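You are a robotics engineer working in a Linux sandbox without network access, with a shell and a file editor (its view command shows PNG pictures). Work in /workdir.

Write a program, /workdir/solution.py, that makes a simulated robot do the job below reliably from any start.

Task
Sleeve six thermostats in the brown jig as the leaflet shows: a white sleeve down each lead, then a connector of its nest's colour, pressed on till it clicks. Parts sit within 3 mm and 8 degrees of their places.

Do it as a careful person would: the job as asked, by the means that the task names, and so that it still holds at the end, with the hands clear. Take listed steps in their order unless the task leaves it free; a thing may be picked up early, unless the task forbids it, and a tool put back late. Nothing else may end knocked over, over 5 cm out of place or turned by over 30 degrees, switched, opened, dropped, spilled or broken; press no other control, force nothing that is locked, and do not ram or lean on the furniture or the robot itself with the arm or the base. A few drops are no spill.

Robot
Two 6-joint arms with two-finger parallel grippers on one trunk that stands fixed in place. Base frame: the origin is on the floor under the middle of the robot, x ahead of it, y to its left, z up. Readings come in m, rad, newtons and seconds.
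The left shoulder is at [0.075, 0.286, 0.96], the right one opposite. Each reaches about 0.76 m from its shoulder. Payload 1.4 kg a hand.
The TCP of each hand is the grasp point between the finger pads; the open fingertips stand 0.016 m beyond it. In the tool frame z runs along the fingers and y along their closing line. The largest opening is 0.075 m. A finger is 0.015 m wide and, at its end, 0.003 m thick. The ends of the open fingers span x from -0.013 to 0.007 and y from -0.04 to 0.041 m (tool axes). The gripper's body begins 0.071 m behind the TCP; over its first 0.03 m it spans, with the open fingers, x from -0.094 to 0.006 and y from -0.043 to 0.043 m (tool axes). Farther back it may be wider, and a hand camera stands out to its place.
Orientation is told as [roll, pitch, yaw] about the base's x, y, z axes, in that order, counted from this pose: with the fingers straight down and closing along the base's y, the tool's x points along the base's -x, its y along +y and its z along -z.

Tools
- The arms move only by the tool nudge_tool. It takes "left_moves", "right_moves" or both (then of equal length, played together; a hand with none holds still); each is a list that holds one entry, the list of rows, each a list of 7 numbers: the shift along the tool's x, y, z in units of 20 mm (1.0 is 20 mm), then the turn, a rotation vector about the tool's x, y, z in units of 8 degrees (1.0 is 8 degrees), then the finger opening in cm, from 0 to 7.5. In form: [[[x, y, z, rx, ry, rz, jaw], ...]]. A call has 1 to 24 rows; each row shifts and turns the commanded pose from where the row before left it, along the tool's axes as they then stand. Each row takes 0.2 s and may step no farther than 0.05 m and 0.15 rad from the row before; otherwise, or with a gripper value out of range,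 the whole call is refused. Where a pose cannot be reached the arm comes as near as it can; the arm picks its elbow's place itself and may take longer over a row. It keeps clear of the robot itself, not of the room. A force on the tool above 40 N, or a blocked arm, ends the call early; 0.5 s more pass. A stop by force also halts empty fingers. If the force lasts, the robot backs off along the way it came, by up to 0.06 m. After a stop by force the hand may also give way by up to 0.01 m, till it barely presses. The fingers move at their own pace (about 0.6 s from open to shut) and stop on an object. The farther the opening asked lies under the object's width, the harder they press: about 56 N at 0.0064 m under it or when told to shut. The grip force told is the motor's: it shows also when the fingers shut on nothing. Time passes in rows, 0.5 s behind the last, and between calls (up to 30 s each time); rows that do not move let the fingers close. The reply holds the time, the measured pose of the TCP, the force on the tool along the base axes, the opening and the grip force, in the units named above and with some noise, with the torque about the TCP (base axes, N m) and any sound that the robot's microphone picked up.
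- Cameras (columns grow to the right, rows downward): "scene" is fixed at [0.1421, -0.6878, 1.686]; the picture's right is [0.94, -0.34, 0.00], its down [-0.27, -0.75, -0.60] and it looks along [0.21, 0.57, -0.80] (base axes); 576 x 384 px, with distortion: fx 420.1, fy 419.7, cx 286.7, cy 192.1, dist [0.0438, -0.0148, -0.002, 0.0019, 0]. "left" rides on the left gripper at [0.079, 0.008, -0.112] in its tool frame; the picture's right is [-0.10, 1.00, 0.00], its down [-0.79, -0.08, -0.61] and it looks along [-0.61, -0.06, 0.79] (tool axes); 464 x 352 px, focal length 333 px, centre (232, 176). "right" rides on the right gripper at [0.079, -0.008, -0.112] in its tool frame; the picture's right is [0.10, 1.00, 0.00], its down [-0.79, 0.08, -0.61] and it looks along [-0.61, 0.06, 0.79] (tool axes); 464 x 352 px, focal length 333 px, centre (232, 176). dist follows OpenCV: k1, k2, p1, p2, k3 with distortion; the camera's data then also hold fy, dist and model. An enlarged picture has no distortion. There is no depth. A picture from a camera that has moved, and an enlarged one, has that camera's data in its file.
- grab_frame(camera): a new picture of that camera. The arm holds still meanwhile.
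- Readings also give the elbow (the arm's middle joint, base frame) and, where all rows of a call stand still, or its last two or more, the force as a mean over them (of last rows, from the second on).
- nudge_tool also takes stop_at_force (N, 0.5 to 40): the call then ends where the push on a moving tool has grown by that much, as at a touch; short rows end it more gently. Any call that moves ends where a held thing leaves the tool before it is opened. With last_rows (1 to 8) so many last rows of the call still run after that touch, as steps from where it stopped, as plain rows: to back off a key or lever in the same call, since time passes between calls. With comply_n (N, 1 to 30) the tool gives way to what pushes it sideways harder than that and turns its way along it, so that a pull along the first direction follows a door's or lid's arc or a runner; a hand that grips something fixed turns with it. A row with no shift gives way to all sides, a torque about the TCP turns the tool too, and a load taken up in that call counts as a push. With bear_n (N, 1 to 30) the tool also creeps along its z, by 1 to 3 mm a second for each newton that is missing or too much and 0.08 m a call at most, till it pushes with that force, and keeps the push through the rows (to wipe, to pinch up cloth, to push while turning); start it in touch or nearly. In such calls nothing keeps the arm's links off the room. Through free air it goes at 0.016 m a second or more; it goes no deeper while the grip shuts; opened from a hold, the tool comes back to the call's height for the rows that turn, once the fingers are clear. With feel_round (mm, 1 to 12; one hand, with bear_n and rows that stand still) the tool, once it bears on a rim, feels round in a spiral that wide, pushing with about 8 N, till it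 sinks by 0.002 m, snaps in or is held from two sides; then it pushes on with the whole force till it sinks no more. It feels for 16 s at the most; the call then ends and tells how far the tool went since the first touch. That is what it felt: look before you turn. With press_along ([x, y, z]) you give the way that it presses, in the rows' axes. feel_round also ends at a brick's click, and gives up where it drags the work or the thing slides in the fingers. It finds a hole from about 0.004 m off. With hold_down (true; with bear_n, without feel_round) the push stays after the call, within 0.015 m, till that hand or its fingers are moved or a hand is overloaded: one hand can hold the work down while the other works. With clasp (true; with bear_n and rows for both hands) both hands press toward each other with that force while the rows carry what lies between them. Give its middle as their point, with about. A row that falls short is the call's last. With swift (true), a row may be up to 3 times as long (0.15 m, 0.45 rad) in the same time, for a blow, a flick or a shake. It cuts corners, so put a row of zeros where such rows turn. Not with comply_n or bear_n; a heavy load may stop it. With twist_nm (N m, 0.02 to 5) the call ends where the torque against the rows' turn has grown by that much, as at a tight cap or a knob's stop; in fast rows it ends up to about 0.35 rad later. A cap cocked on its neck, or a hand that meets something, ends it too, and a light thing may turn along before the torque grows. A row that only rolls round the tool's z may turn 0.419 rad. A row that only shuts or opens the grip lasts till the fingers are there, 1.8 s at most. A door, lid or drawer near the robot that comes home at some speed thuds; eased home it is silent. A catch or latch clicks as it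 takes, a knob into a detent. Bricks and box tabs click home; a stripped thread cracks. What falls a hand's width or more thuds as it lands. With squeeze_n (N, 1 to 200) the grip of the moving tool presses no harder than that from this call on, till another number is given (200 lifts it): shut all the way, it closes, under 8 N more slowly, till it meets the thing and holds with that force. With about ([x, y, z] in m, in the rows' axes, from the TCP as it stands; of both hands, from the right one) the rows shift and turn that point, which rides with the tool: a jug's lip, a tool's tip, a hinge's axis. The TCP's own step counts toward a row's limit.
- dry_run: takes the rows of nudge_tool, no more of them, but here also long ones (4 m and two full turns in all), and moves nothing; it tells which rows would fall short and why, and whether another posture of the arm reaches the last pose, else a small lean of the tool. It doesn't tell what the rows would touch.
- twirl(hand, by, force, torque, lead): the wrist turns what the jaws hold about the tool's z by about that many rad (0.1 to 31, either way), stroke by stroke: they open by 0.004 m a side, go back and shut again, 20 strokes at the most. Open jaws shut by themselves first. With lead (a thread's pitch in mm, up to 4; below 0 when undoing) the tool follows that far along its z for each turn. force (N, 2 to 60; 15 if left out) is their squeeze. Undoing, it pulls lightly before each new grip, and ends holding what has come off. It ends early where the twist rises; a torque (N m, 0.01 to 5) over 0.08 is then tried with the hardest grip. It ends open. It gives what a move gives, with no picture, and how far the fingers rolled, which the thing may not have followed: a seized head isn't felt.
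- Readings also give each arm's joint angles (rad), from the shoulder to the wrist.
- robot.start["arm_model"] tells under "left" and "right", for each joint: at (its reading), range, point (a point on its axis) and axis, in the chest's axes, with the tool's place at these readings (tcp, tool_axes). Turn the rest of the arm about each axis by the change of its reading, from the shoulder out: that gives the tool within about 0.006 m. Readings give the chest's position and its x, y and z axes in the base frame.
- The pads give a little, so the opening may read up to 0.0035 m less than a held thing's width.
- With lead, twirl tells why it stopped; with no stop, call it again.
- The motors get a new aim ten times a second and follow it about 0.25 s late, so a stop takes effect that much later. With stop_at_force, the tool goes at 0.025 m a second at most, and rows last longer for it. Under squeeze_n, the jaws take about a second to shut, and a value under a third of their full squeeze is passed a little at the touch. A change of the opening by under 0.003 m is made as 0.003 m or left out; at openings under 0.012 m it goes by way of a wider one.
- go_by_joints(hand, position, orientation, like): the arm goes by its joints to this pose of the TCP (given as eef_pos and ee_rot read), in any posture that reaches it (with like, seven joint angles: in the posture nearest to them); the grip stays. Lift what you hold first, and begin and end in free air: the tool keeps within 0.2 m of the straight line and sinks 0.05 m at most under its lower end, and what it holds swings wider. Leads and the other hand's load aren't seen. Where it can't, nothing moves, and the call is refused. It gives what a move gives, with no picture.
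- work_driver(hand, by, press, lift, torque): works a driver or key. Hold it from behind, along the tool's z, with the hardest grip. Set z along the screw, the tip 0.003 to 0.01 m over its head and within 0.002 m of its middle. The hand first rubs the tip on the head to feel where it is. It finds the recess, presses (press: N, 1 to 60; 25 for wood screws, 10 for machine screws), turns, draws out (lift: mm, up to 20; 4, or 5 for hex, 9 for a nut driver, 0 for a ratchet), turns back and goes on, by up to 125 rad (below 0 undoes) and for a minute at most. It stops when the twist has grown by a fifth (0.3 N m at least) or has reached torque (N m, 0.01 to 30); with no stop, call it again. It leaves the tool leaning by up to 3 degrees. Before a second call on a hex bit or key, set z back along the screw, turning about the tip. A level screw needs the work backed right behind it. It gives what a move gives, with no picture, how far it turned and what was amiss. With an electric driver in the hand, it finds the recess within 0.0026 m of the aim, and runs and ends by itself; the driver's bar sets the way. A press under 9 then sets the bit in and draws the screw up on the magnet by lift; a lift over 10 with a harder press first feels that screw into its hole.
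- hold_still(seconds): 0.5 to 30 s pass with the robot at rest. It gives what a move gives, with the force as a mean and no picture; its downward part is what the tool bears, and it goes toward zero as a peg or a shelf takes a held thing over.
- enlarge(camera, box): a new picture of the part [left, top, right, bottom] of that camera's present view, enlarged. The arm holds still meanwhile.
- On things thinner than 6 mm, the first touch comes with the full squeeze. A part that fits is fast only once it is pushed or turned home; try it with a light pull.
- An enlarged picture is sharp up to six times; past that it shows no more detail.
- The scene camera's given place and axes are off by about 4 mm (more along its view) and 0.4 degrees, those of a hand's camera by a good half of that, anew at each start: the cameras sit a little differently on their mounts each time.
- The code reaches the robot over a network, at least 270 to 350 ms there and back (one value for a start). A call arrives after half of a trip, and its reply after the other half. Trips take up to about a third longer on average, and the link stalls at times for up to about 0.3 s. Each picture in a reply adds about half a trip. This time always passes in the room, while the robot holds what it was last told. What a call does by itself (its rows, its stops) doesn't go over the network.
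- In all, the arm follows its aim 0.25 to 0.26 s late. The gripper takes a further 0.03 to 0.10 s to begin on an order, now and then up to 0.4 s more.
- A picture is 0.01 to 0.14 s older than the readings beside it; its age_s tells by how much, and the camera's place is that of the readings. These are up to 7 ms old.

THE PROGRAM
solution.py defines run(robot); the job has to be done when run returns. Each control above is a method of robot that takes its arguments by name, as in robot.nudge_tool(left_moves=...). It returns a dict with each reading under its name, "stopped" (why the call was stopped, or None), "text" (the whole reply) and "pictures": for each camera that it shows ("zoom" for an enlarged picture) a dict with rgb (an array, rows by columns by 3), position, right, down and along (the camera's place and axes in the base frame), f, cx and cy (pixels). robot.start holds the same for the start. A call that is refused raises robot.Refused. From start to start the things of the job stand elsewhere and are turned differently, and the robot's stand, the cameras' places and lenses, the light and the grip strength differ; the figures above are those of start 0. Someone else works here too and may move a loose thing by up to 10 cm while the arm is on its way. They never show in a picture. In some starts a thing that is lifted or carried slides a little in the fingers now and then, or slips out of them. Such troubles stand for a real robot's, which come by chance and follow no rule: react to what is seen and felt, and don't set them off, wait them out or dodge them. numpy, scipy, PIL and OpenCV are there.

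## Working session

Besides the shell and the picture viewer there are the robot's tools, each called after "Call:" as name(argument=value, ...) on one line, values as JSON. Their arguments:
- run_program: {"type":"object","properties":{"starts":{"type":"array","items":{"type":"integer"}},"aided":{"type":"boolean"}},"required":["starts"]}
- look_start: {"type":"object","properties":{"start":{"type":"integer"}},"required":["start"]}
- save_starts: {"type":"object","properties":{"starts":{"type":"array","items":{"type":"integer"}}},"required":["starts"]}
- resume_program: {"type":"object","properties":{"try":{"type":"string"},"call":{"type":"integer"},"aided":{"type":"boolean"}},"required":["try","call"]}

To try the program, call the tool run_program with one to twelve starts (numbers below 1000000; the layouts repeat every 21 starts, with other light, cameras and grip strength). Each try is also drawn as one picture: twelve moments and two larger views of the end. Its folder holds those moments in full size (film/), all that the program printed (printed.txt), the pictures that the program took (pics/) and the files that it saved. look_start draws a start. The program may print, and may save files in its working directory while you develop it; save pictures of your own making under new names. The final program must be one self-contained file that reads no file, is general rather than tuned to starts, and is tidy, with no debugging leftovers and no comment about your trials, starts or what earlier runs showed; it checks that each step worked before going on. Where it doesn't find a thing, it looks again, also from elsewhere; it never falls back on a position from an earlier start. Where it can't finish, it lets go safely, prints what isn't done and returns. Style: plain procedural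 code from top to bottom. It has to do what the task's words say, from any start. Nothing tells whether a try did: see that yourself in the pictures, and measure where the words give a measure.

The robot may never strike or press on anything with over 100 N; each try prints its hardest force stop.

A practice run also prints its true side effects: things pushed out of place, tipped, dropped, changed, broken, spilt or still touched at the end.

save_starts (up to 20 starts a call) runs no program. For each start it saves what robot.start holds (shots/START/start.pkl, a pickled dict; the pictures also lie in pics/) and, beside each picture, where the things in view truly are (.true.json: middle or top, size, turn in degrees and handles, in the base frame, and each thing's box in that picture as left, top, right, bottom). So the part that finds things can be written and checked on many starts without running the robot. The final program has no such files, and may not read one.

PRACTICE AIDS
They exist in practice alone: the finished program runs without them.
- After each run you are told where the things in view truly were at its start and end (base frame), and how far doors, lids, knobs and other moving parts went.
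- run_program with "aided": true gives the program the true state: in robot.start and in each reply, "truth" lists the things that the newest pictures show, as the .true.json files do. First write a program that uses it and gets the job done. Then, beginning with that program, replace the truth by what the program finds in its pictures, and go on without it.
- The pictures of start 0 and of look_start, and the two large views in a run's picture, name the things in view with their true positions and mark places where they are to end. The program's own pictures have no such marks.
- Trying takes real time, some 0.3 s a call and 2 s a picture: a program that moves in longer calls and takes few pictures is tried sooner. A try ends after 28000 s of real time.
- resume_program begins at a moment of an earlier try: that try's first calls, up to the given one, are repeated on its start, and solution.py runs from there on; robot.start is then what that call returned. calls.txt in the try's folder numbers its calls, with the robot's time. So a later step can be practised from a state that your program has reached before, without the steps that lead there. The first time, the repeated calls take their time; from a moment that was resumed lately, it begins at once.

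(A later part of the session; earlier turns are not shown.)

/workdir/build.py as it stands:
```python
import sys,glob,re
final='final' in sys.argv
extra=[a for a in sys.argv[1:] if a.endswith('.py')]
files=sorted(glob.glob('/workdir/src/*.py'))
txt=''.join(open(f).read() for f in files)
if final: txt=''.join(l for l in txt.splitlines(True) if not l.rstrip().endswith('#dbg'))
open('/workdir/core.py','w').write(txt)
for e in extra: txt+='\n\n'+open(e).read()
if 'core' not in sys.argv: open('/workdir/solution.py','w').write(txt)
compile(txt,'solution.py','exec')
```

```bash
cd /workdir && rm -rf src_bak10 && cp -r src src_bak10 && python3 build.py x0.py x1.py && cp solution.py solution_dev052.py && cat x0.py x1.py && wc -l solution.py
```

```text
def setup(robot):
    np.set_printoptions(linewidth=250,suppress=True,precision=2)
    world.update(robot=robot,boxes=[((np.zeros(3),np.eye(3)),(-0.15,-0.43,0.78),(0.165,0.43,0.895))],parts=[])
    for side in SIDES: arms[side]=new_arm(side,robot.start)
    take_readings(robot.start)
    for a in arms.values():a['aim']=a['reading']
    v=new_view(robot.start['pictures']['scene'],np.ones(3));world['scene']=v['pose'];world['white']=white_balance(v['rgb'])
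    for a in arms.values():
        a['white']=white_balance(robot.start['pictures'][a['side']]['rgb'])
        travel(a,*pose_at(a,[0,-0.1,1.3,0.7,0,0]));calibrate_camera(a)
        park(a)
    v=look(None);x=find_jig(v)
    world['jig']=level_frame(x,JIG_TOP)
    v=look(None,world['jig'][0],2.5);x,q=fit_level(v,JIG_EDGES,x,JIG_TOP,(8,4,2,2));log('jig',x*1000,q)
    world['jig']=level_frame(x,JIG_TOP);world['colours']=[COLOURS[i] for i in dot_colours(v).argmax(1)]
    v=look(None,placed(world['jig'],(0,-0.2,0)),2);h=find_holder(v)
    world['holder']=level_frame(h,HOLDER_TOP)
    v=look(None,world['holder'][0],4);h,q=fit_level(v,HOLDER_EDGES,h,HOLDER_TOP,(8,4,2,2));world['holder']=level_frame(h,HOLDER_TOP)
    world['boxes']+=[(world['jig'],(-0.032,-0.156,-0.02),(0.024,0.156,0)),(world['holder'],(-0.084,-0.062,-0.02),(0.084,0.062,0.0)),((placed(world['jig'],(0.17,0,-0.014)),world['jig'][1]@turn(np.array([0,0.52,0]))),(0,-0.25,0),(0.3,0.9,0.31))]
    rng=np.random.default_rng(1)
    for a in arms.values():
        n=0
        for k in range(3000):
            R=tool_axes(rng.uniform(-2.5,2.5),rng.uniform(-0.2,0.9));T=placed(world['jig'],(0,rng.uniform(-0.1,0.1),0))
            d=R@a['mount'][1]@unit(np.array([rng.uniform(-0.2,0.2),-0.27,1]));p=T-d*rng.uniform(0.2,0.32)-R@a['mount'][0]
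            if joint_room(a,p,R)<0.1 or lowest_point(a,p,R)[0]<0.865 or min(clearance(a,p,R,0.075))[0]<0.02:continue
            try:travel(a,p,R)
            except Trouble as e:log(e);continue
            v=look(a);ok=locate_camera(v,7*DEG if n==0 else 3*DEG)
            n+=1
            if n==3:break
        park(a)
def dump(name):
    pickle.dump(({k:v for k,v in world.items() if k!='robot'},arms),open(name,'wb'))
class Wrap:
    def __init__(s,robot,start): s.r=robot;s.start=start;s.n=0
    def __getattr__(s,k):
        f=getattr(s.r,k)
        if k=='Refused':return f
        def g(**kw):
            r=f(**kw);s.last=r
            odd=[l[:200] for l in r['text'].splitlines() if not l.startswith(('left_','right_','chest','truth','clock','left j','right j','taken','stops so')) and 'of its own' not in l]
            if odd:log('   TEXT',k,odd)
            return r
        return g
def restore(robot,name,start):
    np.set_printoptions(linewidth=250,suppress=True,precision=2)
    w,a=pickle.load(open(name,'rb'));world.update(w);arms.update(a)
    for q in arms.values():q['parked']=q['parked'] or 0;q['parking']=False
    world['robot']=Wrap(robot,pickle.load(open(start,'rb')));take_readings(robot.start)
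def seen(name=''):
    return [t for t in world['robot'].last.get('truth',[]) if name in t['name']]
def view_pose(a,T,dist,yaw,pitch,up=0.0):
    R=tool_axes(yaw,pitch);d=R@a['mount'][1]@unit(np.array([0,-up,1]));return T-d*dist-R@a['mount'][0],R
def show(name=''):
    log(*['\n   %s %s yaw %s tilt %s z %s'%(t['name'][-12:],t['centre'],t['yaw'],t['tilt'],t['foot_top_z']) for t in seen(name)])

def parts5():
    o=np.array([-0.0045,-0.001,0]);P=[]
    for x,y,yaw in ((0.478,0.196,160),(0.632,0.037,178),(0.585,0.182,124),(0.432,-0.044,-168),(0.692,0.234,-1),(0.402,0.019,-120)):
        P.append(dict(kind='thermostat',colour='yellow',frame=(np.array([x,y,0.74])+o,yawed(yaw*DEG))))
    for h in HOLDER_SLEEVES:P.append(dict(kind='sleeve',frame=(placed(world['holder'],h-16*MM*UP),np.eye(3))))
    for c,p,yaw in (('red',(0.486,-0.074,0.753),-153),('blue',(0.369,-0.328,0.745),162),('yellow',(0.508,-0.117,0.759),48),('blue',(0.503,-0.274,0.745),178),('red',(0.373,-0.223,0.745),-81),('yellow',(0.423,-0.244,0.745),-45)):
        R=yawed(yaw*DEG)@turn(np.array([0,np.pi/2,0]));P.append(dict(kind='connector',colour=c,frame=(np.array(p)+o-0.013*R[:,2],R)))
    world['parts']=P;return P
def say(r,a):
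    log(r['stopped'],'tcp',tool_pose(a)[0]*1000,'F',a['force'],'open',a['opening']*1000,r[a['side']+'_gripper_force'],'lag',(a['aim'][0]-a['reading'][0])*1000,[l[:300] for l in r['text'].splitlines() if not l.startswith(('left_','right_','chest','clock','truth','left j','right j','taken')) and 'of its own' not in l])

def near(name,p,d=0.04):
    T=world['robot'].grab_frame(camera='scene').get('truth',[])
    log(*['%s %s yaw %s tilt %s z %s'%(t['name'][-12:],t['centre'],t['yaw'],t['tilt'],t['foot_top_z']) for t in T if name in t['name'] and norm(flat(np.array(t['centre'])-p))<d])
import sys
def checkpoint(name):
    dump(name+'.pkl');world['robot'].hold_still(seconds=0.5);log('CHECKPOINT',name)
real_run=run
def guarded(robot,f):
    np.set_printoptions(linewidth=250,suppress=True,precision=2)
    out=sys.stdout;sys.stdout=open('log.txt','w')
    try:f()
    except Exception:
        traceback.print_exc(file=sys.stdout);print('EXC',traceback.format_exc().splitlines()[-1],file=out)
    sys.stdout.flush()
    t=open('log.txt').read()
    print('cpu %.0f'%time.process_time(),'nests',[len(in_nest(n)) for n in range(6)],'good',sum(bool(p.get('good')) for p in world['parts']),'troubles',t.count('TROUBLE'),'lost',t.count('LOST'),'amiss',t.count('AMISS'),'clock %.0f'%world['clock'],'aside',t.count('ASIDE'),file=out)
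    dump('end.pkl')
def run(robot):
    pickle.dump(robot.start,open('start.pkl','wb'))
    guarded(robot,lambda:real_run(Wrap(robot,robot.start)))
3219 solution.py
```

Call:
run_program(starts=[6307,6308,6315,6306,6311,6317,6304,6320,6300,6303,6310,6313])

```text
start 6307: the program ran to its end; ended at 2638 s after 1556 calls; force stops 0; side effects: none; picture: runs/052_start6307/film.png
truly, at the start (base frame, m): stiff-lead thermostat middle [0.29, -0.164, 0.787], turned 11.0 degrees; short sleeve middle [0.264, -0.495, 0.777], turned -135.0 degrees; stiff-lead thermostat middle [0.537, -0.147, 0.787], turned 94.0 degrees; short sleeve middle [0.235, -0.525, 0.777], turned -135.0 degrees; stiff-lead thermostat middle [0.456, -0.055, 0.787], turned 6.0 degrees; short sleeve middle [0.205, -0.554, 0.777], turned -135.0 degrees; stiff-lead thermostat middle [0.583, -0.271, 0.787], turned 112.0 degrees; short sleeve middle [0.296, -0.526, 0.777], turned -135.0 degrees; stiff-lead thermostat middle [0.64, -0.006, 0.787], turned 114.0 degrees; short sleeve middle [0.266, -0.556, 0.777], turned -135.0 degrees; stiff-lead thermostat middle [0.516, 0.013, 0.787], turned 106.0 degrees; short sleeve middle [0.236, -0.585, 0.777], turned -135.0 degrees; red connector middle [0.434, -0.234, 0.759], turned -176.0 degrees; yellow connector middle [0.389, -0.37, 0.745], turned -105.0 degrees; blue connector middle [0.219, -0.298, 0.745], turned 141.0 degrees; red connector middle [0.462, -0.418, 0.745], turned 27.0 degrees
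truly, at the end (base frame, m): stiff-lead thermostat middle [0.429, -0.257, 0.796], turned -135.0 degrees; short sleeve middle [0.463, -0.224, 0.791], turned -97.0 degrees; stiff-lead thermostat middle [0.463, -0.223, 0.796], turned -135.0 degrees; short sleeve middle [0.395, -0.291, 0.791], turned -152.0 degrees; stiff-lead thermostat middle [0.328, -0.358, 0.796], turned -135.0 degrees; short sleeve middle [0.328, -0.357, 0.791], turned -150.0 degrees; stiff-lead thermostat middle [0.395, -0.291, 0.796], turned -135.0 degrees; short sleeve middle [0.429, -0.257, 0.791], turned -133.0 degrees; stiff-lead thermostat middle [0.293, -0.392, 0.796], turned -135.0 degrees; short sleeve middle [0.362, -0.324, 0.791], turned -145.0 degrees; stiff-lead thermostat middle [0.361, -0.324, 0.796], turned -135.0 degrees; short sleeve middle [0.293, -0.392, 0.791], turned 178.0 degrees; red connector middle [0.463, -0.223, 0.845], turned 134.0 degrees; blue connector middle [0.361, -0.324, 0.845], turned 116.0 degrees; yellow connector middle [0.395, -0.291, 0.845], turned 144.0 degrees; blue connector middle [0.429, -0.256, 0.845], turned 167.0 degrees
cpu 356 nests [3, 3, 3, 3, 3, 2] good 17 troubles 3 lost 1 amiss 0 clock 2638 aside 5

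start 6308: the program ran to its end; ended at 2594 s after 1460 calls; force stops 0; side effects: none; picture: runs/052_start6308/film.png
truly, at the start (base frame, m): stiff-lead thermostat middle [0.398, -0.087, 0.787], turned -73.0 degrees; short sleeve middle [0.37, -0.389, 0.777], turned -135.0 degrees; stiff-lead thermostat middle [0.711, -0.039, 0.787], turned -40.0 degrees; short sleeve middle [0.341, -0.419, 0.777], turned -135.0 degrees; stiff-lead thermostat middle [0.732, 0.037, 0.787], turned -150.0 degrees; short sleeve middle [0.311, -0.448, 0.777], turned -135.0 degrees; stiff-lead thermostat middle [0.495, -0.293, 0.787], turned 16.0 degrees; short sleeve middle [0.402, -0.42, 0.777], turned -135.0 degrees; stiff-lead thermostat middle [0.488, 0.05, 0.787], turned 66.0 degrees; short sleeve middle [0.372, -0.45, 0.777], turned -135.0 degrees; stiff-lead thermostat middle [0.664, -0.099, 0.787], turned 120.0 degrees; short sleeve middle [0.342, -0.479, 0.777], turned -135.0 degrees; red connector middle [0.517, -0.141, 0.759], turned -54.0 degrees; blue connector middle [0.329, -0.283, 0.745], turned 110.0 degrees; yellow connector middle [0.415, -0.353, 0.745], turned -143.0 degrees; red connector middle [0.529, -0.23, 0.745], turned -144.0 degrees
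truly, at the end (base frame, m): stiff-lead thermostat middle [0.569, -0.117, 0.796], turned -135.0 degrees; short sleeve middle [0.569, -0.117, 0.791], turned -100.0 degrees; stiff-lead thermostat middle [0.4, -0.287, 0.796], turned -135.0 degrees; short sleeve middle [0.502, -0.185, 0.791], turned -138.0 degrees; stiff-lead thermostat middle [0.536, -0.151, 0.796], turned -135.0 degrees; short sleeve middle [0.433, -0.252, 0.791], turned -154.0 degrees; stiff-lead thermostat middle [0.434, -0.252, 0.796], turned -135.0 degrees; short sleeve middle [0.536, -0.151, 0.791], turned -34.0 degrees; stiff-lead thermostat middle [0.467, -0.218, 0.796], turned -135.0 degrees; short sleeve middle [0.467, -0.218, 0.791], turned -145.0 degrees; stiff-lead thermostat middle [0.501, -0.185, 0.796], turned -135.0 degrees; short sleeve middle [0.4, -0.286, 0.791], turned -145.0 degrees; red connector middle [0.569, -0.117, 0.845], turned 172.0 degrees; blue connector middle [0.536, -0.15, 0.845], turned 156.0 degrees; yellow connector middle [0.501, -0.185, 0.845], turned 172.0 degrees; blue connector middle [0.467, -0.218, 0.845], turned -173.0 degrees
cpu 340 nests [3, 3, 3, 3, 3, 3] good 18 troubles 4 lost 0 amiss 0 clock 2594 aside 6

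start 6315: the program ran to its end; ended at 2043 s after 1230 calls; force stops 0; side effects: none; picture: runs/052_start6315/film.png
truly, at the start (base frame, m): stiff-lead thermostat middle [0.512, -0.122, 0.787], turned 23.0 degrees; short sleeve middle [0.229, -0.53, 0.777], turned -135.0 degrees; stiff-lead thermostat middle [0.562, -0.297, 0.787], turned -49.0 degrees; short sleeve middle [0.199, -0.56, 0.777], turned -135.0 degrees; stiff-lead thermostat middle [0.449, -0.424, 0.787], turned -83.0 degrees; short sleeve middle [0.17, -0.59, 0.777], turned -135.0 degrees; short sleeve middle [0.26, -0.561, 0.777], turned -135.0 degrees; stiff-lead thermostat middle [0.389, 0.007, 0.787], turned -4.0 degrees; short sleeve middle [0.23, -0.591, 0.777], turned -135.0 degrees; stiff-lead thermostat middle [0.648, -0.131, 0.787], turned -88.0 degrees; short sleeve middle [0.201, -0.621, 0.777], turned -135.0 degrees; red connector middle [0.067, -0.478, 0.745], turned -38.0 degrees; blue connector middle [0.307, -0.574, 0.745], turned 119.0 degrees; yellow connector middle [0.352, -0.326, 0.756], turned -83.0 degrees; blue connector middle [0.119, -0.644, 0.745], turned 180.0 degrees; red connector middle [0.438, -0.474, 0.745], turned 130.0 degrees
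truly, at the end (base frame, m): stiff-lead thermostat middle [0.291, -0.394, 0.796], turned -135.0 degrees; short sleeve middle [0.429, -0.259, 0.791], turned -144.0 degrees; stiff-lead thermostat middle [0.429, -0.258, 0.796], turned -135.0 degrees; short sleeve middle [0.359, -0.326, 0.791], turned -144.0 degrees; stiff-lead thermostat middle [0.359, -0.326, 0.796], turned -135.0 degrees; short sleeve middle [0.292, -0.393, 0.791], turned 177.0 degrees; stiff-lead thermostat middle [0.393, -0.292, 0.796], turned -135.0 degrees; short sleeve middle [0.393, -0.293, 0.791], turned -150.0 degrees; stiff-lead thermostat middle [0.258, -0.427, 0.796], turned -135.0 degrees; short sleeve middle [0.325, -0.36, 0.791], turned -166.0 degrees; stiff-lead thermostat middle [0.325, -0.36, 0.796], turned -135.0 degrees; short sleeve middle [0.258, -0.428, 0.791], turned -124.0 degrees; red connector middle [0.429, -0.258, 0.845], turned 130.0 degrees; blue connector middle [0.393, -0.292, 0.845], turned 94.0 degrees; yellow connector middle [0.359, -0.326, 0.845], turned -69.0 degrees; blue connector middle [0.325, -0.36, 0.846], turned 118.0 degrees
cpu 244 nests [3, 3, 3, 3, 3, 3] good 18 troubles 0 lost 0 amiss 0 clock 2043 aside 3

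start 6306: the program ran to its end; ended at 2498 s after 1439 calls; force stops 0; side effects: none; picture: runs/052_start6306/film.png
truly, at the start (base frame, m): stiff-lead thermostat middle [0.722, -0.36, 0.787], turned -72.0 degrees; short sleeve middle [0.229, -0.601, 0.777], turned -135.0 degrees; stiff-lead thermostat middle [0.48, -0.465, 0.787], turned -39.0 degrees; short sleeve middle [0.199, -0.631, 0.777], turned -135.0 degrees; stiff-lead thermostat middle [0.461, -0.006, 0.787], turned -2.0 degrees; short sleeve middle [0.17, -0.66, 0.777], turned -135.0 degrees; stiff-lead thermostat middle [0.277, -0.161, 0.787], turned 94.0 degrees; short sleeve middle [0.26, -0.632, 0.777], turned -135.0 degrees; stiff-lead thermostat middle [0.356, -0.482, 0.787], turned 49.0 degrees; short sleeve middle [0.231, -0.662, 0.777], turned -135.0 degrees; stiff-lead thermostat middle [0.659, -0.355, 0.787], turned 50.0 degrees; short sleeve middle [0.201, -0.692, 0.777], turned -135.0 degrees; red connector middle [0.206, -0.394, 0.745], turned -166.0 degrees; blue connector middle [0.283, -0.599, 0.744], turned 59.0 degrees; yellow connector middle [0.224, -0.743, 0.745], turned -46.0 degrees; blue connector middle [0.079, -0.554, 0.745], turned -60.0 degrees
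truly, at the end (base frame, m): stiff-lead thermostat middle [0.395, -0.363, 0.796], turned -135.0 degrees; short sleeve middle [0.427, -0.329, 0.791], turned -100.0 degrees; stiff-lead thermostat middle [0.36, -0.397, 0.796], turned -135.0 degrees; short sleeve middle [0.359, -0.397, 0.791], turned -146.0 degrees; stiff-lead thermostat middle [0.327, -0.43, 0.796], turned -135.0 degrees; short sleeve middle [0.293, -0.464, 0.791], turned -180.0 degrees; stiff-lead thermostat middle [0.258, -0.499, 0.796], turned -135.0 degrees; short sleeve middle [0.395, -0.362, 0.791], turned -146.0 degrees; stiff-lead thermostat middle [0.427, -0.329, 0.796], turned -135.0 degrees; short sleeve middle [0.327, -0.431, 0.791], turned -164.0 degrees; stiff-lead thermostat middle [0.293, -0.465, 0.796], turned -135.0 degrees; short sleeve middle [0.258, -0.499, 0.791], turned -133.0 degrees; red connector middle [0.292, -0.465, 0.845], turned 179.0 degrees; blue connector middle [0.395, -0.363, 0.845], turned 112.0 degrees; yellow connector middle [0.258, -0.499, 0.845], turned 172.0 degrees; blue connector middle [0.326, -0.431, 0.845], turned 95.0 degrees
cpu 286 nests [3, 3, 3, 3, 3, 3] good 18 troubles 2 lost 0 amiss 0 clock 2498 aside 6

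start 6311: the program ran to its end; ended at 2450 s after 1348 calls; force stops 0; side effects: none; picture: runs/052_start6311/film.png
truly, at the start (base frame, m): stiff-lead thermostat middle [0.397, -0.465, 0.787], turned 124.0 degrees; short sleeve middle [0.229, -0.53, 0.777], turned -135.0 degrees; stiff-lead thermostat middle [0.497, -0.154, 0.787], turned -165.0 degrees; short sleeve middle [0.199, -0.56, 0.777], turned -135.0 degrees; stiff-lead thermostat middle [0.417, -0.057, 0.787], turned 78.0 degrees; short sleeve middle [0.17, -0.59, 0.777], turned -135.0 degrees; stiff-lead thermostat middle [0.368, -0.085, 0.787], turned -158.0 degrees; short sleeve middle [0.26, -0.561, 0.777], turned -135.0 degrees; stiff-lead thermostat middle [0.307, -0.177, 0.787], turned 161.0 degrees; short sleeve middle [0.231, -0.591, 0.777], turned -135.0 degrees; stiff-lead thermostat middle [0.41, -0.147, 0.787], turned -100.0 degrees; short sleeve middle [0.201, -0.621, 0.777], turned -135.0 degrees; red connector middle [0.356, -0.574, 0.745], turned 93.0 degrees; blue connector middle [0.359, -0.226, 0.745], turned 129.0 degrees; yellow connector middle [0.226, -0.351, 0.745], turned 57.0 degrees; blue connector middle [0.382, -0.515, 0.745], turned -89.0 degrees
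truly, at the end (base frame, m): stiff-lead thermostat middle [0.257, -0.428, 0.796], turned -135.0 degrees; short sleeve middle [0.428, -0.259, 0.791], turned -54.0 degrees; stiff-lead thermostat middle [0.325, -0.36, 0.796], turned -135.0 degrees; short sleeve middle [0.36, -0.327, 0.791], turned -152.0 degrees; stiff-lead thermostat middle [0.292, -0.394, 0.796], turned -135.0 degrees; short sleeve middle [0.293, -0.394, 0.791], turned 177.0 degrees; stiff-lead thermostat middle [0.36, -0.327, 0.796], turned -135.0 degrees; short sleeve middle [0.394, -0.293, 0.791], turned -153.0 degrees; stiff-lead thermostat middle [0.428, -0.259, 0.796], turned -135.0 degrees; short sleeve middle [0.326, -0.36, 0.791], turned -153.0 degrees; stiff-lead thermostat middle [0.394, -0.293, 0.796], turned -135.0 degrees; short sleeve middle [0.257, -0.428, 0.791], turned -69.0 degrees; red connector middle [0.428, -0.259, 0.845], turned 133.0 degrees; blue connector middle [0.394, -0.292, 0.845], turned 136.0 degrees; yellow connector middle [0.36, -0.327, 0.845], turned 124.0 degrees; blue connector middle [0.326, -0.36, 0.845], turned 120.0 degrees
cpu 303 nests [3, 3, 3, 3, 3, 3] good 18 troubles 18 lost 0 amiss 0 clock 2450 aside 3

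start 6317: the program ran to its end; ended at 2781 s after 1700 calls; force stops 1, the hardest at 49 N; side effects: none; picture: runs/052_start6317/film.png
truly, at the start (base frame, m): stiff-lead thermostat middle [0.452, -0.355, 0.787], turned -80.0 degrees; short sleeve middle [0.3, -0.46, 0.777], turned -135.0 degrees; stiff-lead thermostat middle [0.725, -0.207, 0.787], turned -111.0 degrees; short sleeve middle [0.27, -0.489, 0.777], turned -135.0 degrees; stiff-lead thermostat middle [0.354, -0.1, 0.787], turned 120.0 degrees; short sleeve middle [0.24, -0.519, 0.777], turned -135.0 degrees; stiff-lead thermostat middle [0.603, -0.139, 0.787], turned 138.0 degrees; short sleeve middle [0.331, -0.491, 0.777], turned -135.0 degrees; stiff-lead thermostat middle [0.486, -0.026, 0.787], turned -86.0 degrees; short sleeve middle [0.301, -0.52, 0.777], turned -135.0 degrees; stiff-lead thermostat middle [0.549, -0.056, 0.787], turned 155.0 degrees; short sleeve middle [0.272, -0.55, 0.777], turned -135.0 degrees; red connector middle [0.316, -0.278, 0.745], turned 17.0 degrees; blue connector middle [0.215, -0.579, 0.745], turned -77.0 degrees; yellow connector middle [0.524, -0.34, 0.745], turned -2.0 degrees; blue connector middle [0.353, -0.265, 0.745], turned -41.0 degrees
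truly, at the end (base frame, m): stiff-lead thermostat middle [0.465, -0.221, 0.796], turned -135.0 degrees; short sleeve middle [0.498, -0.187, 0.791], turned -112.0 degrees; stiff-lead thermostat middle [0.431, -0.255, 0.796], turned -135.0 degrees; short sleeve middle [0.431, -0.254, 0.791], turned -150.0 degrees; stiff-lead thermostat middle [0.363, -0.324, 0.796], turned -135.0 degrees; short sleeve middle [0.362, -0.324, 0.791], turned -145.0 degrees; stiff-lead thermostat middle [0.397, -0.29, 0.796], turned -135.0 degrees; short sleeve middle [0.465, -0.221, 0.791], turned -137.0 degrees; stiff-lead thermostat middle [0.499, -0.188, 0.796], turned -135.0 degrees; short sleeve middle [0.397, -0.29, 0.791], turned -146.0 degrees; stiff-lead thermostat middle [0.329, -0.356, 0.796], turned -135.0 degrees; short sleeve middle [0.329, -0.356, 0.791], turned -168.0 degrees; red connector middle [0.363, -0.324, 0.845], turned 157.0 degrees; blue connector middle [0.397, -0.29, 0.845], turned 135.0 degrees; yellow connector middle [0.43, -0.255, 0.845], turned -104.0 degrees; blue connector middle [0.465, -0.221, 0.845], turned 86.0 degrees
cpu 358 nests [3, 3, 3, 3, 3, 3] good 18 troubles 2 lost 0 amiss 0 clock 2781 aside 8

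start 6304: the program ran to its end; ended at 2250 s after 1335 calls; force stops 0; side effects: none; picture: runs/052_start6304/film.png
truly, at the start (base frame, m): stiff-lead thermostat middle [0.536, 0.358, 0.787], turned 132.0 degrees; short sleeve middle [0.537, -0.213, 0.777], turned -90.0 degrees; stiff-lead thermostat middle [0.522, 0.188, 0.787], turned 20.0 degrees; short sleeve middle [0.537, -0.255, 0.777], turned -90.0 degrees; stiff-lead thermostat middle [0.65, 0.205, 0.787], turned -178.0 degrees; short sleeve middle [0.537, -0.297, 0.777], turned -90.0 degrees; stiff-lead thermostat middle [0.418, -0.081, 0.787], turned 47.0 degrees; short sleeve middle [0.581, -0.213, 0.777], turned -90.0 degrees; short sleeve middle [0.581, -0.255, 0.777], turned -90.0 degrees; stiff-lead thermostat middle [0.392, 0.077, 0.787], turned 115.0 degrees; short sleeve middle [0.581, -0.297, 0.777], turned -90.0 degrees; red connector middle [0.438, 0.087, 0.745], turned -16.0 degrees; blue connector middle [0.601, -0.149, 0.745], turned -14.0 degrees; yellow connector middle [0.535, -0.352, 0.745], turned -65.0 degrees; blue connector middle [0.4, -0.285, 0.745], turned 24.0 degrees; red connector middle [0.512, -0.387, 0.745], turned -101.0 degrees
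truly, at the end (base frame, m): stiff-lead thermostat middle [0.486, 0.073, 0.796], turned -90.0 degrees; short sleeve middle [0.485, 0.119, 0.791], turned -85.0 degrees; stiff-lead thermostat middle [0.485, 0.12, 0.796], turned -90.0 degrees; short sleeve middle [0.486, 0.024, 0.791], turned -64.0 degrees; stiff-lead thermostat middle [0.486, -0.071, 0.796], turned -90.0 degrees; short sleeve middle [0.486, -0.072, 0.791], turned -105.0 degrees; stiff-lead thermostat middle [0.484, -0.12, 0.796], turned -90.0 degrees; short sleeve middle [0.486, 0.073, 0.791], turned -99.0 degrees; stiff-lead thermostat middle [0.485, -0.024, 0.796], turned -90.0 degrees; short sleeve middle [0.485, -0.024, 0.791], turned -112.0 degrees; stiff-lead thermostat middle [0.486, 0.024, 0.796], turned -90.0 degrees; short sleeve middle [0.484, -0.12, 0.791], turned -71.0 degrees; red connector middle [0.486, -0.071, 0.845], turned -151.0 degrees; blue connector middle [0.485, -0.024, 0.845], turned 156.0 degrees; yellow connector middle [0.485, -0.12, 0.845], turned 165.0 degrees; blue connector middle [0.485, 0.073, 0.845], turned -162.0 degrees
cpu 268 nests [3, 3, 3, 3, 3, 3] good 18 troubles 1 lost 0 amiss 0 clock 2249 aside 2

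start 6320: the program ran to its end; ended at 2458 s after 1423 calls; force stops 0; side effects: none; picture: runs/052_start6320/film.png
truly, at the start (base frame, m): stiff-lead thermostat middle [0.503, 0.304, 0.787], turned -178.0 degrees; short sleeve middle [0.537, -0.163, 0.777], turned -90.0 degrees; stiff-lead thermostat middle [0.36, 0.331, 0.787], turned 175.0 degrees; short sleeve middle [0.537, -0.205, 0.777], turned -90.0 degrees; stiff-lead thermostat middle [0.309, 0.06, 0.787], turned -16.0 degrees; short sleeve middle [0.537, -0.247, 0.777], turned -90.0 degrees; stiff-lead thermostat middle [0.6, 0.002, 0.787], turned -10.0 degrees; short sleeve middle [0.581, -0.163, 0.777], turned -90.0 degrees; stiff-lead thermostat middle [0.568, 0.415, 0.787], turned -153.0 degrees; short sleeve middle [0.581, -0.205, 0.777], turned -90.0 degrees; stiff-lead thermostat middle [0.577, 0.295, 0.787], turned -91.0 degrees; short sleeve middle [0.581, -0.247, 0.777], turned -90.0 degrees; red connector middle [0.396, -0.147, 0.745], turned -15.0 degrees; blue connector middle [0.465, 0.045, 0.759], turned 17.0 degrees; yellow connector middle [0.399, 0.017, 0.745], turned 96.0 degrees; blue connector middle [0.492, -0.091, 0.759], turned 163.0 degrees
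truly, at the end (base frame, m): stiff-lead thermostat middle [0.486, 0.169, 0.796], turned -90.0 degrees; short sleeve middle [0.484, -0.069, 0.791], turned -30.0 degrees; stiff-lead thermostat middle [0.485, 0.075, 0.796], turned -90.0 degrees; short sleeve middle [0.485, -0.021, 0.791], turned -100.0 degrees; stiff-lead thermostat middle [0.485, 0.122, 0.796], turned -90.0 degrees; short sleeve middle [0.485, 0.075, 0.791], turned -100.0 degrees; stiff-lead thermostat middle [0.485, 0.026, 0.796], turned -90.0 degrees; short sleeve middle [0.486, 0.169, 0.791], turned -73.0 degrees; stiff-lead thermostat middle [0.484, -0.069, 0.796], turned -90.0 degrees; short sleeve middle [0.485, 0.122, 0.791], turned -162.0 degrees; stiff-lead thermostat middle [0.486, -0.021, 0.796], turned -90.0 degrees; short sleeve middle [0.486, 0.025, 0.791], turned -64.0 degrees; red connector middle [0.485, -0.022, 0.845], turned 174.0 degrees; yellow connector middle [0.484, -0.07, 0.845], turned 163.0 degrees; blue connector middle [0.485, 0.026, 0.845], turned 156.0 degrees; yellow connector middle [0.485, 0.074, 0.845], turned 136.0 degrees
cpu 286 nests [3, 3, 3, 3, 3, 3] good 18 troubles 3 lost 0 amiss 0 clock 2458 aside 3

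start 6300: the program ran to its end; ended at 2736 s after 1577 calls; force stops 0; side effects: none; picture: runs/052_start6300/film.png
truly, at the start (base frame, m): stiff-lead thermostat middle [0.552, -0.102, 0.787], turned 48.0 degrees; stiff-lead thermostat middle [0.636, 0.177, 0.787], turned -151.0 degrees; stiff-lead thermostat middle [0.387, -0.083, 0.787], turned -96.0 degrees; stiff-lead thermostat middle [0.323, 0.098, 0.787], turned -108.0 degrees; short sleeve middle [0.581, -0.213, 0.777], turned -90.0 degrees; stiff-lead thermostat middle [0.283, 0.157, 0.787], turned 101.0 degrees; short sleeve middle [0.581, -0.255, 0.777], turned -90.0 degrees; stiff-lead thermostat middle [0.387, 0.212, 0.787], turned 1.0 degrees; short sleeve middle [0.581, -0.297, 0.777], turned -90.0 degrees; red connector middle [0.636, -0.335, 0.745], turned 13.0 degrees; blue connector middle [0.629, -0.056, 0.745], turned 39.0 degrees; yellow connector middle [0.362, 0.027, 0.745], turned 59.0 degrees; blue connector middle [0.556, -0.349, 0.745], turned -8.0 degrees; red connector middle [0.473, -0.058, 0.759], turned -56.0 degrees; yellow connector middle [0.618, 0.0, 0.745], turned 20.0 degrees; ceramic spacer middle [0.455, 0.466, 0.767], turned -90.0 degrees
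truly, at the end (base frame, m): stiff-lead thermostat middle [0.486, -0.072, 0.796], turned -90.0 degrees; short sleeve middle [0.485, 0.12, 0.791], turned -96.0 degrees; stiff-lead thermostat middle [0.485, 0.073, 0.796], turned -90.0 degrees; short sleeve middle [0.485, 0.024, 0.791], turned -96.0 degrees; stiff-lead thermostat middle [0.484, 0.12, 0.796], turned -90.0 degrees; short sleeve middle [0.486, -0.071, 0.791], turned -110.0 degrees; stiff-lead thermostat middle [0.486, -0.023, 0.796], turned -90.0 degrees; short sleeve middle [0.485, 0.073, 0.791], turned -97.0 degrees; stiff-lead thermostat middle [0.485, -0.119, 0.796], turned -90.0 degrees; short sleeve middle [0.486, -0.023, 0.791], turned -82.0 degrees; stiff-lead thermostat middle [0.485, 0.025, 0.796], turned -90.0 degrees; short sleeve middle [0.485, -0.12, 0.791], turned -97.0 degrees; red connector middle [0.486, -0.072, 0.845], turned 148.0 degrees; blue connector middle [0.485, 0.073, 0.845], turned 89.0 degrees; yellow connector middle [0.485, 0.024, 0.845], turned -173.0 degrees; blue connector middle [0.486, -0.023, 0.845], turned -173.0 degrees
cpu 338 nests [3, 3, 3, 3, 3, 3] good 18 troubles 5 lost 0 amiss 0 clock 2736 aside 5

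start 6303: the program ran to its end; ended at 2363 s after 1426 calls; force stops 0; side effects: none; picture: runs/052_start6303/film.png
truly, at the start (base frame, m): stiff-lead thermostat middle [0.55, 0.295, 0.787], turned 150.0 degrees; short sleeve middle [0.537, -0.113, 0.777], turned -90.0 degrees; stiff-lead thermostat middle [0.375, 0.14, 0.787], turned -159.0 degrees; short sleeve middle [0.537, -0.155, 0.777], turned -90.0 degrees; stiff-lead thermostat middle [0.561, 0.237, 0.787], turned 31.0 degrees; short sleeve middle [0.537, -0.197, 0.777], turned -90.0 degrees; stiff-lead thermostat middle [0.405, 0.194, 0.787], turned -95.0 degrees; short sleeve middle [0.581, -0.113, 0.777], turned -90.0 degrees; stiff-lead thermostat middle [0.413, 0.02, 0.787], turned -118.0 degrees; short sleeve middle [0.581, -0.155, 0.777], turned -90.0 degrees; stiff-lead thermostat middle [0.448, 0.414, 0.787], turned 118.0 degrees; short sleeve middle [0.581, -0.197, 0.777], turned -90.0 degrees; red connector middle [0.362, 0.094, 0.745], turned 142.0 degrees; blue connector middle [0.586, 0.06, 0.745], turned -37.0 degrees; yellow connector middle [0.632, 0.036, 0.745], turned 108.0 degrees; blue connector middle [0.635, -0.135, 0.745], turned 176.0 degrees
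truly, at the end (base frame, m): stiff-lead thermostat middle [0.485, -0.021, 0.796], turned -90.0 degrees; short sleeve middle [0.484, 0.219, 0.791], turned -126.0 degrees; stiff-lead thermostat middle [0.484, 0.171, 0.796], turned -90.0 degrees; short sleeve middle [0.485, 0.124, 0.791], turned -101.0 degrees; stiff-lead thermostat middle [0.485, 0.219, 0.796], turned -90.0 degrees; short sleeve middle [0.486, 0.028, 0.791], turned -58.0 degrees; stiff-lead thermostat middle [0.485, 0.028, 0.796], turned -91.0 degrees; short sleeve middle [0.484, 0.172, 0.791], turned -85.0 degrees; stiff-lead thermostat middle [0.485, 0.124, 0.796], turned -91.0 degrees; short sleeve middle [0.486, 0.075, 0.791], turned -100.0 degrees; stiff-lead thermostat middle [0.485, 0.075, 0.796], turned -90.0 degrees; short sleeve middle [0.486, -0.02, 0.791], turned -58.0 degrees; red connector middle [0.485, 0.029, 0.845], turned 174.0 degrees; blue connector middle [0.485, 0.076, 0.845], turned -171.0 degrees; yellow connector middle [0.485, -0.02, 0.845], turned -170.0 degrees; blue connector middle [0.484, 0.172, 0.845], turned 156.0 degrees
cpu 305 nests [3, 3, 3, 3, 3, 3] good 18 troubles 2 lost 0 amiss 0 clock 2362 aside 4

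start 6310: the program ran to its end; ended at 2660 s after 1505 calls; force stops 0; side effects: none; picture: runs/052_start6310/film.png
truly, at the start (base frame, m): stiff-lead thermostat middle [0.6, 0.101, 0.787], turned 14.0 degrees; short sleeve middle [0.537, -0.163, 0.777], turned -90.0 degrees; stiff-lead thermostat middle [0.375, 0.089, 0.787], turned 25.0 degrees; short sleeve middle [0.537, -0.205, 0.777], turned -90.0 degrees; stiff-lead thermostat middle [0.638, 0.158, 0.787], turned 66.0 degrees; short sleeve middle [0.537, -0.247, 0.777], turned -90.0 degrees; stiff-lead thermostat middle [0.498, 0.42, 0.787], turned 83.0 degrees; short sleeve middle [0.581, -0.163, 0.777], turned -90.0 degrees; stiff-lead thermostat middle [0.547, 0.161, 0.787], turned 85.0 degrees; short sleeve middle [0.581, -0.205, 0.777], turned -90.0 degrees; stiff-lead thermostat middle [0.54, 0.35, 0.787], turned 155.0 degrees; short sleeve middle [0.581, -0.247, 0.777], turned -90.0 degrees; red connector middle [0.413, -0.034, 0.745], turned -118.0 degrees; blue connector middle [0.369, 0.15, 0.745], turned 59.0 degrees; yellow connector middle [0.432, -0.076, 0.745], turned -24.0 degrees; blue connector middle [0.395, -0.197, 0.745], turned -126.0 degrees
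truly, at the end (base frame, m): stiff-lead thermostat middle [0.486, -0.021, 0.796], turned -90.0 degrees; short sleeve middle [0.486, 0.17, 0.791], turned -81.0 degrees; stiff-lead thermostat middle [0.485, 0.17, 0.796], turned -90.0 degrees; short sleeve middle [0.485, 0.074, 0.791], turned -154.0 degrees; stiff-lead thermostat middle [0.485, 0.122, 0.796], turned -90.0 degrees; short sleeve middle [0.485, -0.022, 0.791], turned -104.0 degrees; stiff-lead thermostat middle [0.486, -0.07, 0.796], turned -90.0 degrees; short sleeve middle [0.485, 0.122, 0.791], turned -95.0 degrees; stiff-lead thermostat middle [0.485, 0.074, 0.796], turned -90.0 degrees; short sleeve middle [0.485, 0.025, 0.791], turned -59.0 degrees; stiff-lead thermostat middle [0.485, 0.026, 0.796], turned -90.0 degrees; short sleeve middle [0.486, -0.07, 0.791], turned -105.0 degrees; red connector middle [0.485, 0.17, 0.845], turned 134.0 degrees; blue connector middle [0.485, 0.122, 0.845], turned -165.0 degrees; yellow connector middle [0.485, 0.074, 0.845], turned 154.0 degrees; blue connector middle [0.485, 0.026, 0.845], turned -155.0 degrees
cpu 306 nests [3, 3, 3, 3, 3, 3] good 18 troubles 3 lost 0 amiss 0 clock 2660 aside 5

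start 6313: the program ran to its end; ended at 2820 s after 1570 calls; force stops 0; side effects: none; picture: runs/052_start6313/film.png
truly, at the start (base frame, m): stiff-lead thermostat middle [0.57, -0.042, 0.787], turned -59.0 degrees; short sleeve middle [0.537, -0.313, 0.777], turned -90.0 degrees; stiff-lead thermostat middle [0.701, 0.176, 0.787], turned 52.0 degrees; short sleeve middle [0.537, -0.355, 0.777], turned -90.0 degrees; stiff-lead thermostat middle [0.33, 0.107, 0.787], turned 26.0 degrees; short sleeve middle [0.537, -0.397, 0.777], turned -90.0 degrees; stiff-lead thermostat middle [0.251, 0.038, 0.787], turned -111.0 degrees; short sleeve middle [0.581, -0.313, 0.777], turned -90.0 degrees; stiff-lead thermostat middle [0.404, 0.062, 0.787], turned -47.0 degrees; short sleeve middle [0.581, -0.355, 0.777], turned -90.0 degrees; stiff-lead thermostat middle [0.496, 0.145, 0.787], turned 107.0 degrees; short sleeve middle [0.581, -0.397, 0.777], turned -90.0 degrees; red connector middle [0.401, -0.287, 0.745], turned -5.0 degrees; blue connector middle [0.678, -0.42, 0.745], turned -29.0 degrees; yellow connector middle [0.526, -0.243, 0.745], turned 77.0 degrees; blue connector middle [0.43, -0.203, 0.745], turned 127.0 degrees
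truly, at the end (base frame, m): stiff-lead thermostat middle [0.485, -0.077, 0.796], turned -90.0 degrees; short sleeve middle [0.485, 0.019, 0.791], turned -63.0 degrees; stiff-lead thermostat middle [0.484, -0.172, 0.796], turned -90.0 degrees; short sleeve middle [0.485, -0.077, 0.791], turned -98.0 degrees; stiff-lead thermostat middle [0.486, -0.124, 0.796], turned -90.0 degrees; short sleeve middle [0.485, -0.172, 0.791], turned -81.0 degrees; stiff-lead thermostat middle [0.486, -0.029, 0.796], turned -90.0 degrees; short sleeve middle [0.485, -0.029, 0.791], turned -98.0 degrees; stiff-lead thermostat middle [0.485, 0.02, 0.796], turned -90.0 degrees; short sleeve middle [0.485, -0.125, 0.791], turned -75.0 degrees; stiff-lead thermostat middle [0.485, -0.22, 0.796], turned -90.0 degrees; short sleeve middle [0.486, -0.22, 0.791], turned -98.0 degrees; red connector middle [0.485, -0.172, 0.845], turned 141.0 degrees; blue connector middle [0.485, -0.124, 0.845], turned 149.0 degrees; yellow connector middle [0.485, -0.076, 0.845], turned -121.0 degrees; blue connector middle [0.485, -0.028, 0.845], turned 171.0 degrees
cpu 322 nests [3, 3, 3, 3, 3, 3] good 18 troubles 7 lost 0 amiss 0 clock 2820 aside 7
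```

```bash
cd /workdir && grep -nE "TAKE|TROUBLE|LOST|SEARCH|STOPPED|TEXT|gone|Not done|ASIDE|STRAY" runs/052_start6307/log.txt | grep -v "heard: snap" | tail -40 | cut -c1-220; echo; for s in 6308 6306 6311 6317 6304 6320 6300 6303 6310 6313; do echo "== $s"; grep -E "TROUBLE|STOPPED|LOST|SEARCH" runs/052_start$s/log.txt | cut -c1-150 | awk '{ $1=""; print }' | sort | uniq -c; done
```

```text
13:  71.5 SEARCH connector
16: 117.3 TAKE connector red right cost 0.11 pitch -15.0 grip [-12.68   0.02  18.62] 20.0
27: 143.9 ASIDE connector [ 365.14 -161.14  747.5 ]
39: 184.0 TAKE connector blue right cost 0.72 pitch -30.0 grip [-12.86   0.     9.  ] 20.0
50: 206.5 ASIDE connector [ 269.72 -256.64  747.5 ]
59: 244.3 TAKE thermostat yellow right cost 0.08 pitch 25.0 grip [ 0.  0. 35.] 22.4
83: 325.9 TAKE thermostat yellow right cost 0.08 pitch 25.0 grip [ 0.  0. 35.] 22.4
105: 405.7 TAKE thermostat yellow right cost 0.08 pitch 25.0 grip [ 0.  0. 35.] 22.4
127: 492.9 TAKE thermostat yellow right cost 0.38 pitch 25.0 grip [ 0.  0. 47.] 22.4
151: 583.7 TAKE thermostat yellow right cost 5.82 pitch 25.0 grip [ 0.  0. 60.] 22.4
177: 680.2 TAKE thermostat yellow right cost 0.9 pitch 47.5 grip [ 0.  0. 35.] 22.4
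185: 711.1 ASIDE thermostat [517.12 -48.54 740.  ]
192: 742.8 TAKE thermostat yellow right cost 1.72 pitch -12.5 grip [ 0.  0. 35.] 22.4
234: 891.0 TAKE sleeve None right cost 0.76 pitch 25.0 grip [ 0.  0. 55.] 25.0
281: 988.2 TAKE sleeve None right cost 0.49 pitch 25.0 grip [ 0.  0. 55.] 25.0
329:1085.2 TAKE sleeve None right cost 0.41 pitch 25.0 grip [ 0.  0. 55.] 25.0
376:1175.0 TAKE sleeve None right cost 0.41 pitch 25.0 grip [ 0.  0. 55.] 25.0
422:1258.4 TAKE sleeve None right cost 0.41 pitch 25.0 grip [ 0.  0. 55.] 25.0
468:1338.1 TAKE sleeve None right cost 0.69 pitch 25.0 grip [ 0.  0. 55.] 25.0
485:1374.5 TROUBLE in fit: the end of the sleeve does not show
530:1429.6 TAKE connector yellow right cost 0.23 pitch -22.5 grip [13.08 -0.   20.47] 20.0
584:1543.3 TAKE connector red right cost 0.0 pitch -15.0 grip [-13.01  -0.    18.86] 20.0
637:1649.6 TAKE connector blue right cost 0.03 pitch -15.0 grip [-13.01   0.    18.86] 20.0
689:1741.2 TAKE connector red right cost 2.56 pitch -15.0 grip [-13.01  -0.    18.86] 20.0
745:1858.4 TAKE connector blue right cost 3.78 pitch -10.0 grip [12.8   4.26 13.  ] 37.0
769:1896.7 ASIDE connector [ 250.39 -113.76  747.5 ]
779:1963.3 TAKE connector yellow right cost 3.21 pitch -7.5 grip [14.36  3.05 17.2 ] 14.0
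795:1986.6 TROUBLE: the fingers came down on something over the connector
799:1996.0 TAKE connector blue right cost 0.54 pitch -30.0 grip [-12.86   0.    22.  ] 20.0
856:2112.4 TAKE connector yellow right cost 4.42 pitch -0.0 grip [12.  4. 13.] 37.0
879:2149.6 ASIDE connector [ 250.39 -113.76  747.5 ]
880:2160.5    TEXT nudge_tool ['heard: thud', 'stopped in row 12 (right hand): the held thing left the tool; the commanded pose is now the measured one']
881:2163.7 STOPPED right stopped in row 12 (right hand): the held thing left the tool; the commanded pose is now the measured one [1.6 0.4 0.3]
882:2163.7 TROUBLE: a part slipped out of the right hand
884:2163.7 LOST connector [ 291.62 -182.45  894.88]
885:2166.3 SEARCH connector
888:2180.4 SEARCH connector
889:2326.4 SEARCH connector
890:2464.2 SEARCH connector
903:Not done: nest 6: connector missing

== 6308
      2  TROUBLE in fit: the thermostat did not go into its nest
      1  TROUBLE: a connector is no longer where it was
      1  TROUBLE: the connector is not between the fingers
== 6306
      1  SEARCH connector
      2  TROUBLE: a connector is no longer where it was
== 6311
      1  SEARCH connector
      1  TROUBLE in fit: the thermostat did not go into its nest
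     13  TROUBLE: no free way for the right arm
      4  TROUBLE: the right hand cannot look there
== 6317
      1  SEARCH connector
      1  STOPPED right stopped in row 1 (right hand): the force on the tool passed its limit at 49 N (the readings are from after the stop); the command
      1  TROUBLE in fit: the end of the sleeve does not show
      1  TROUBLE in fit: the thermostat did not go into its nest
== 6304
      1  TROUBLE in fit: the thermostat did not go into its nest
== 6320
      1  TROUBLE in fit: the lead does not show
      1  TROUBLE in fit: the sleeve did not go onto the lead
      1  TROUBLE: a connector is no longer where it was
== 6300
      1  SEARCH thermostat
      1  TROUBLE in fit: the end of the sleeve does not show
      3  TROUBLE in fit: the sleeve did not go onto the lead
      1  TROUBLE: a connector is no longer where it was
== 6303
      1  TROUBLE in fit: the thermostat did not go into its nest
      1  TROUBLE: the connector is not between the fingers
== 6310
      2  TROUBLE in fit: the sleeve did not go onto the lead
      1  TROUBLE: the connector is not between the fingers
== 6313
      1  TROUBLE in fit: the thermostat did not go into its nest
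      4  TROUBLE: a connector is no longer where it was
      1  TROUBLE: the connector is not between the fingers
      1  TROUBLE: the thermostat could not be fitted
```

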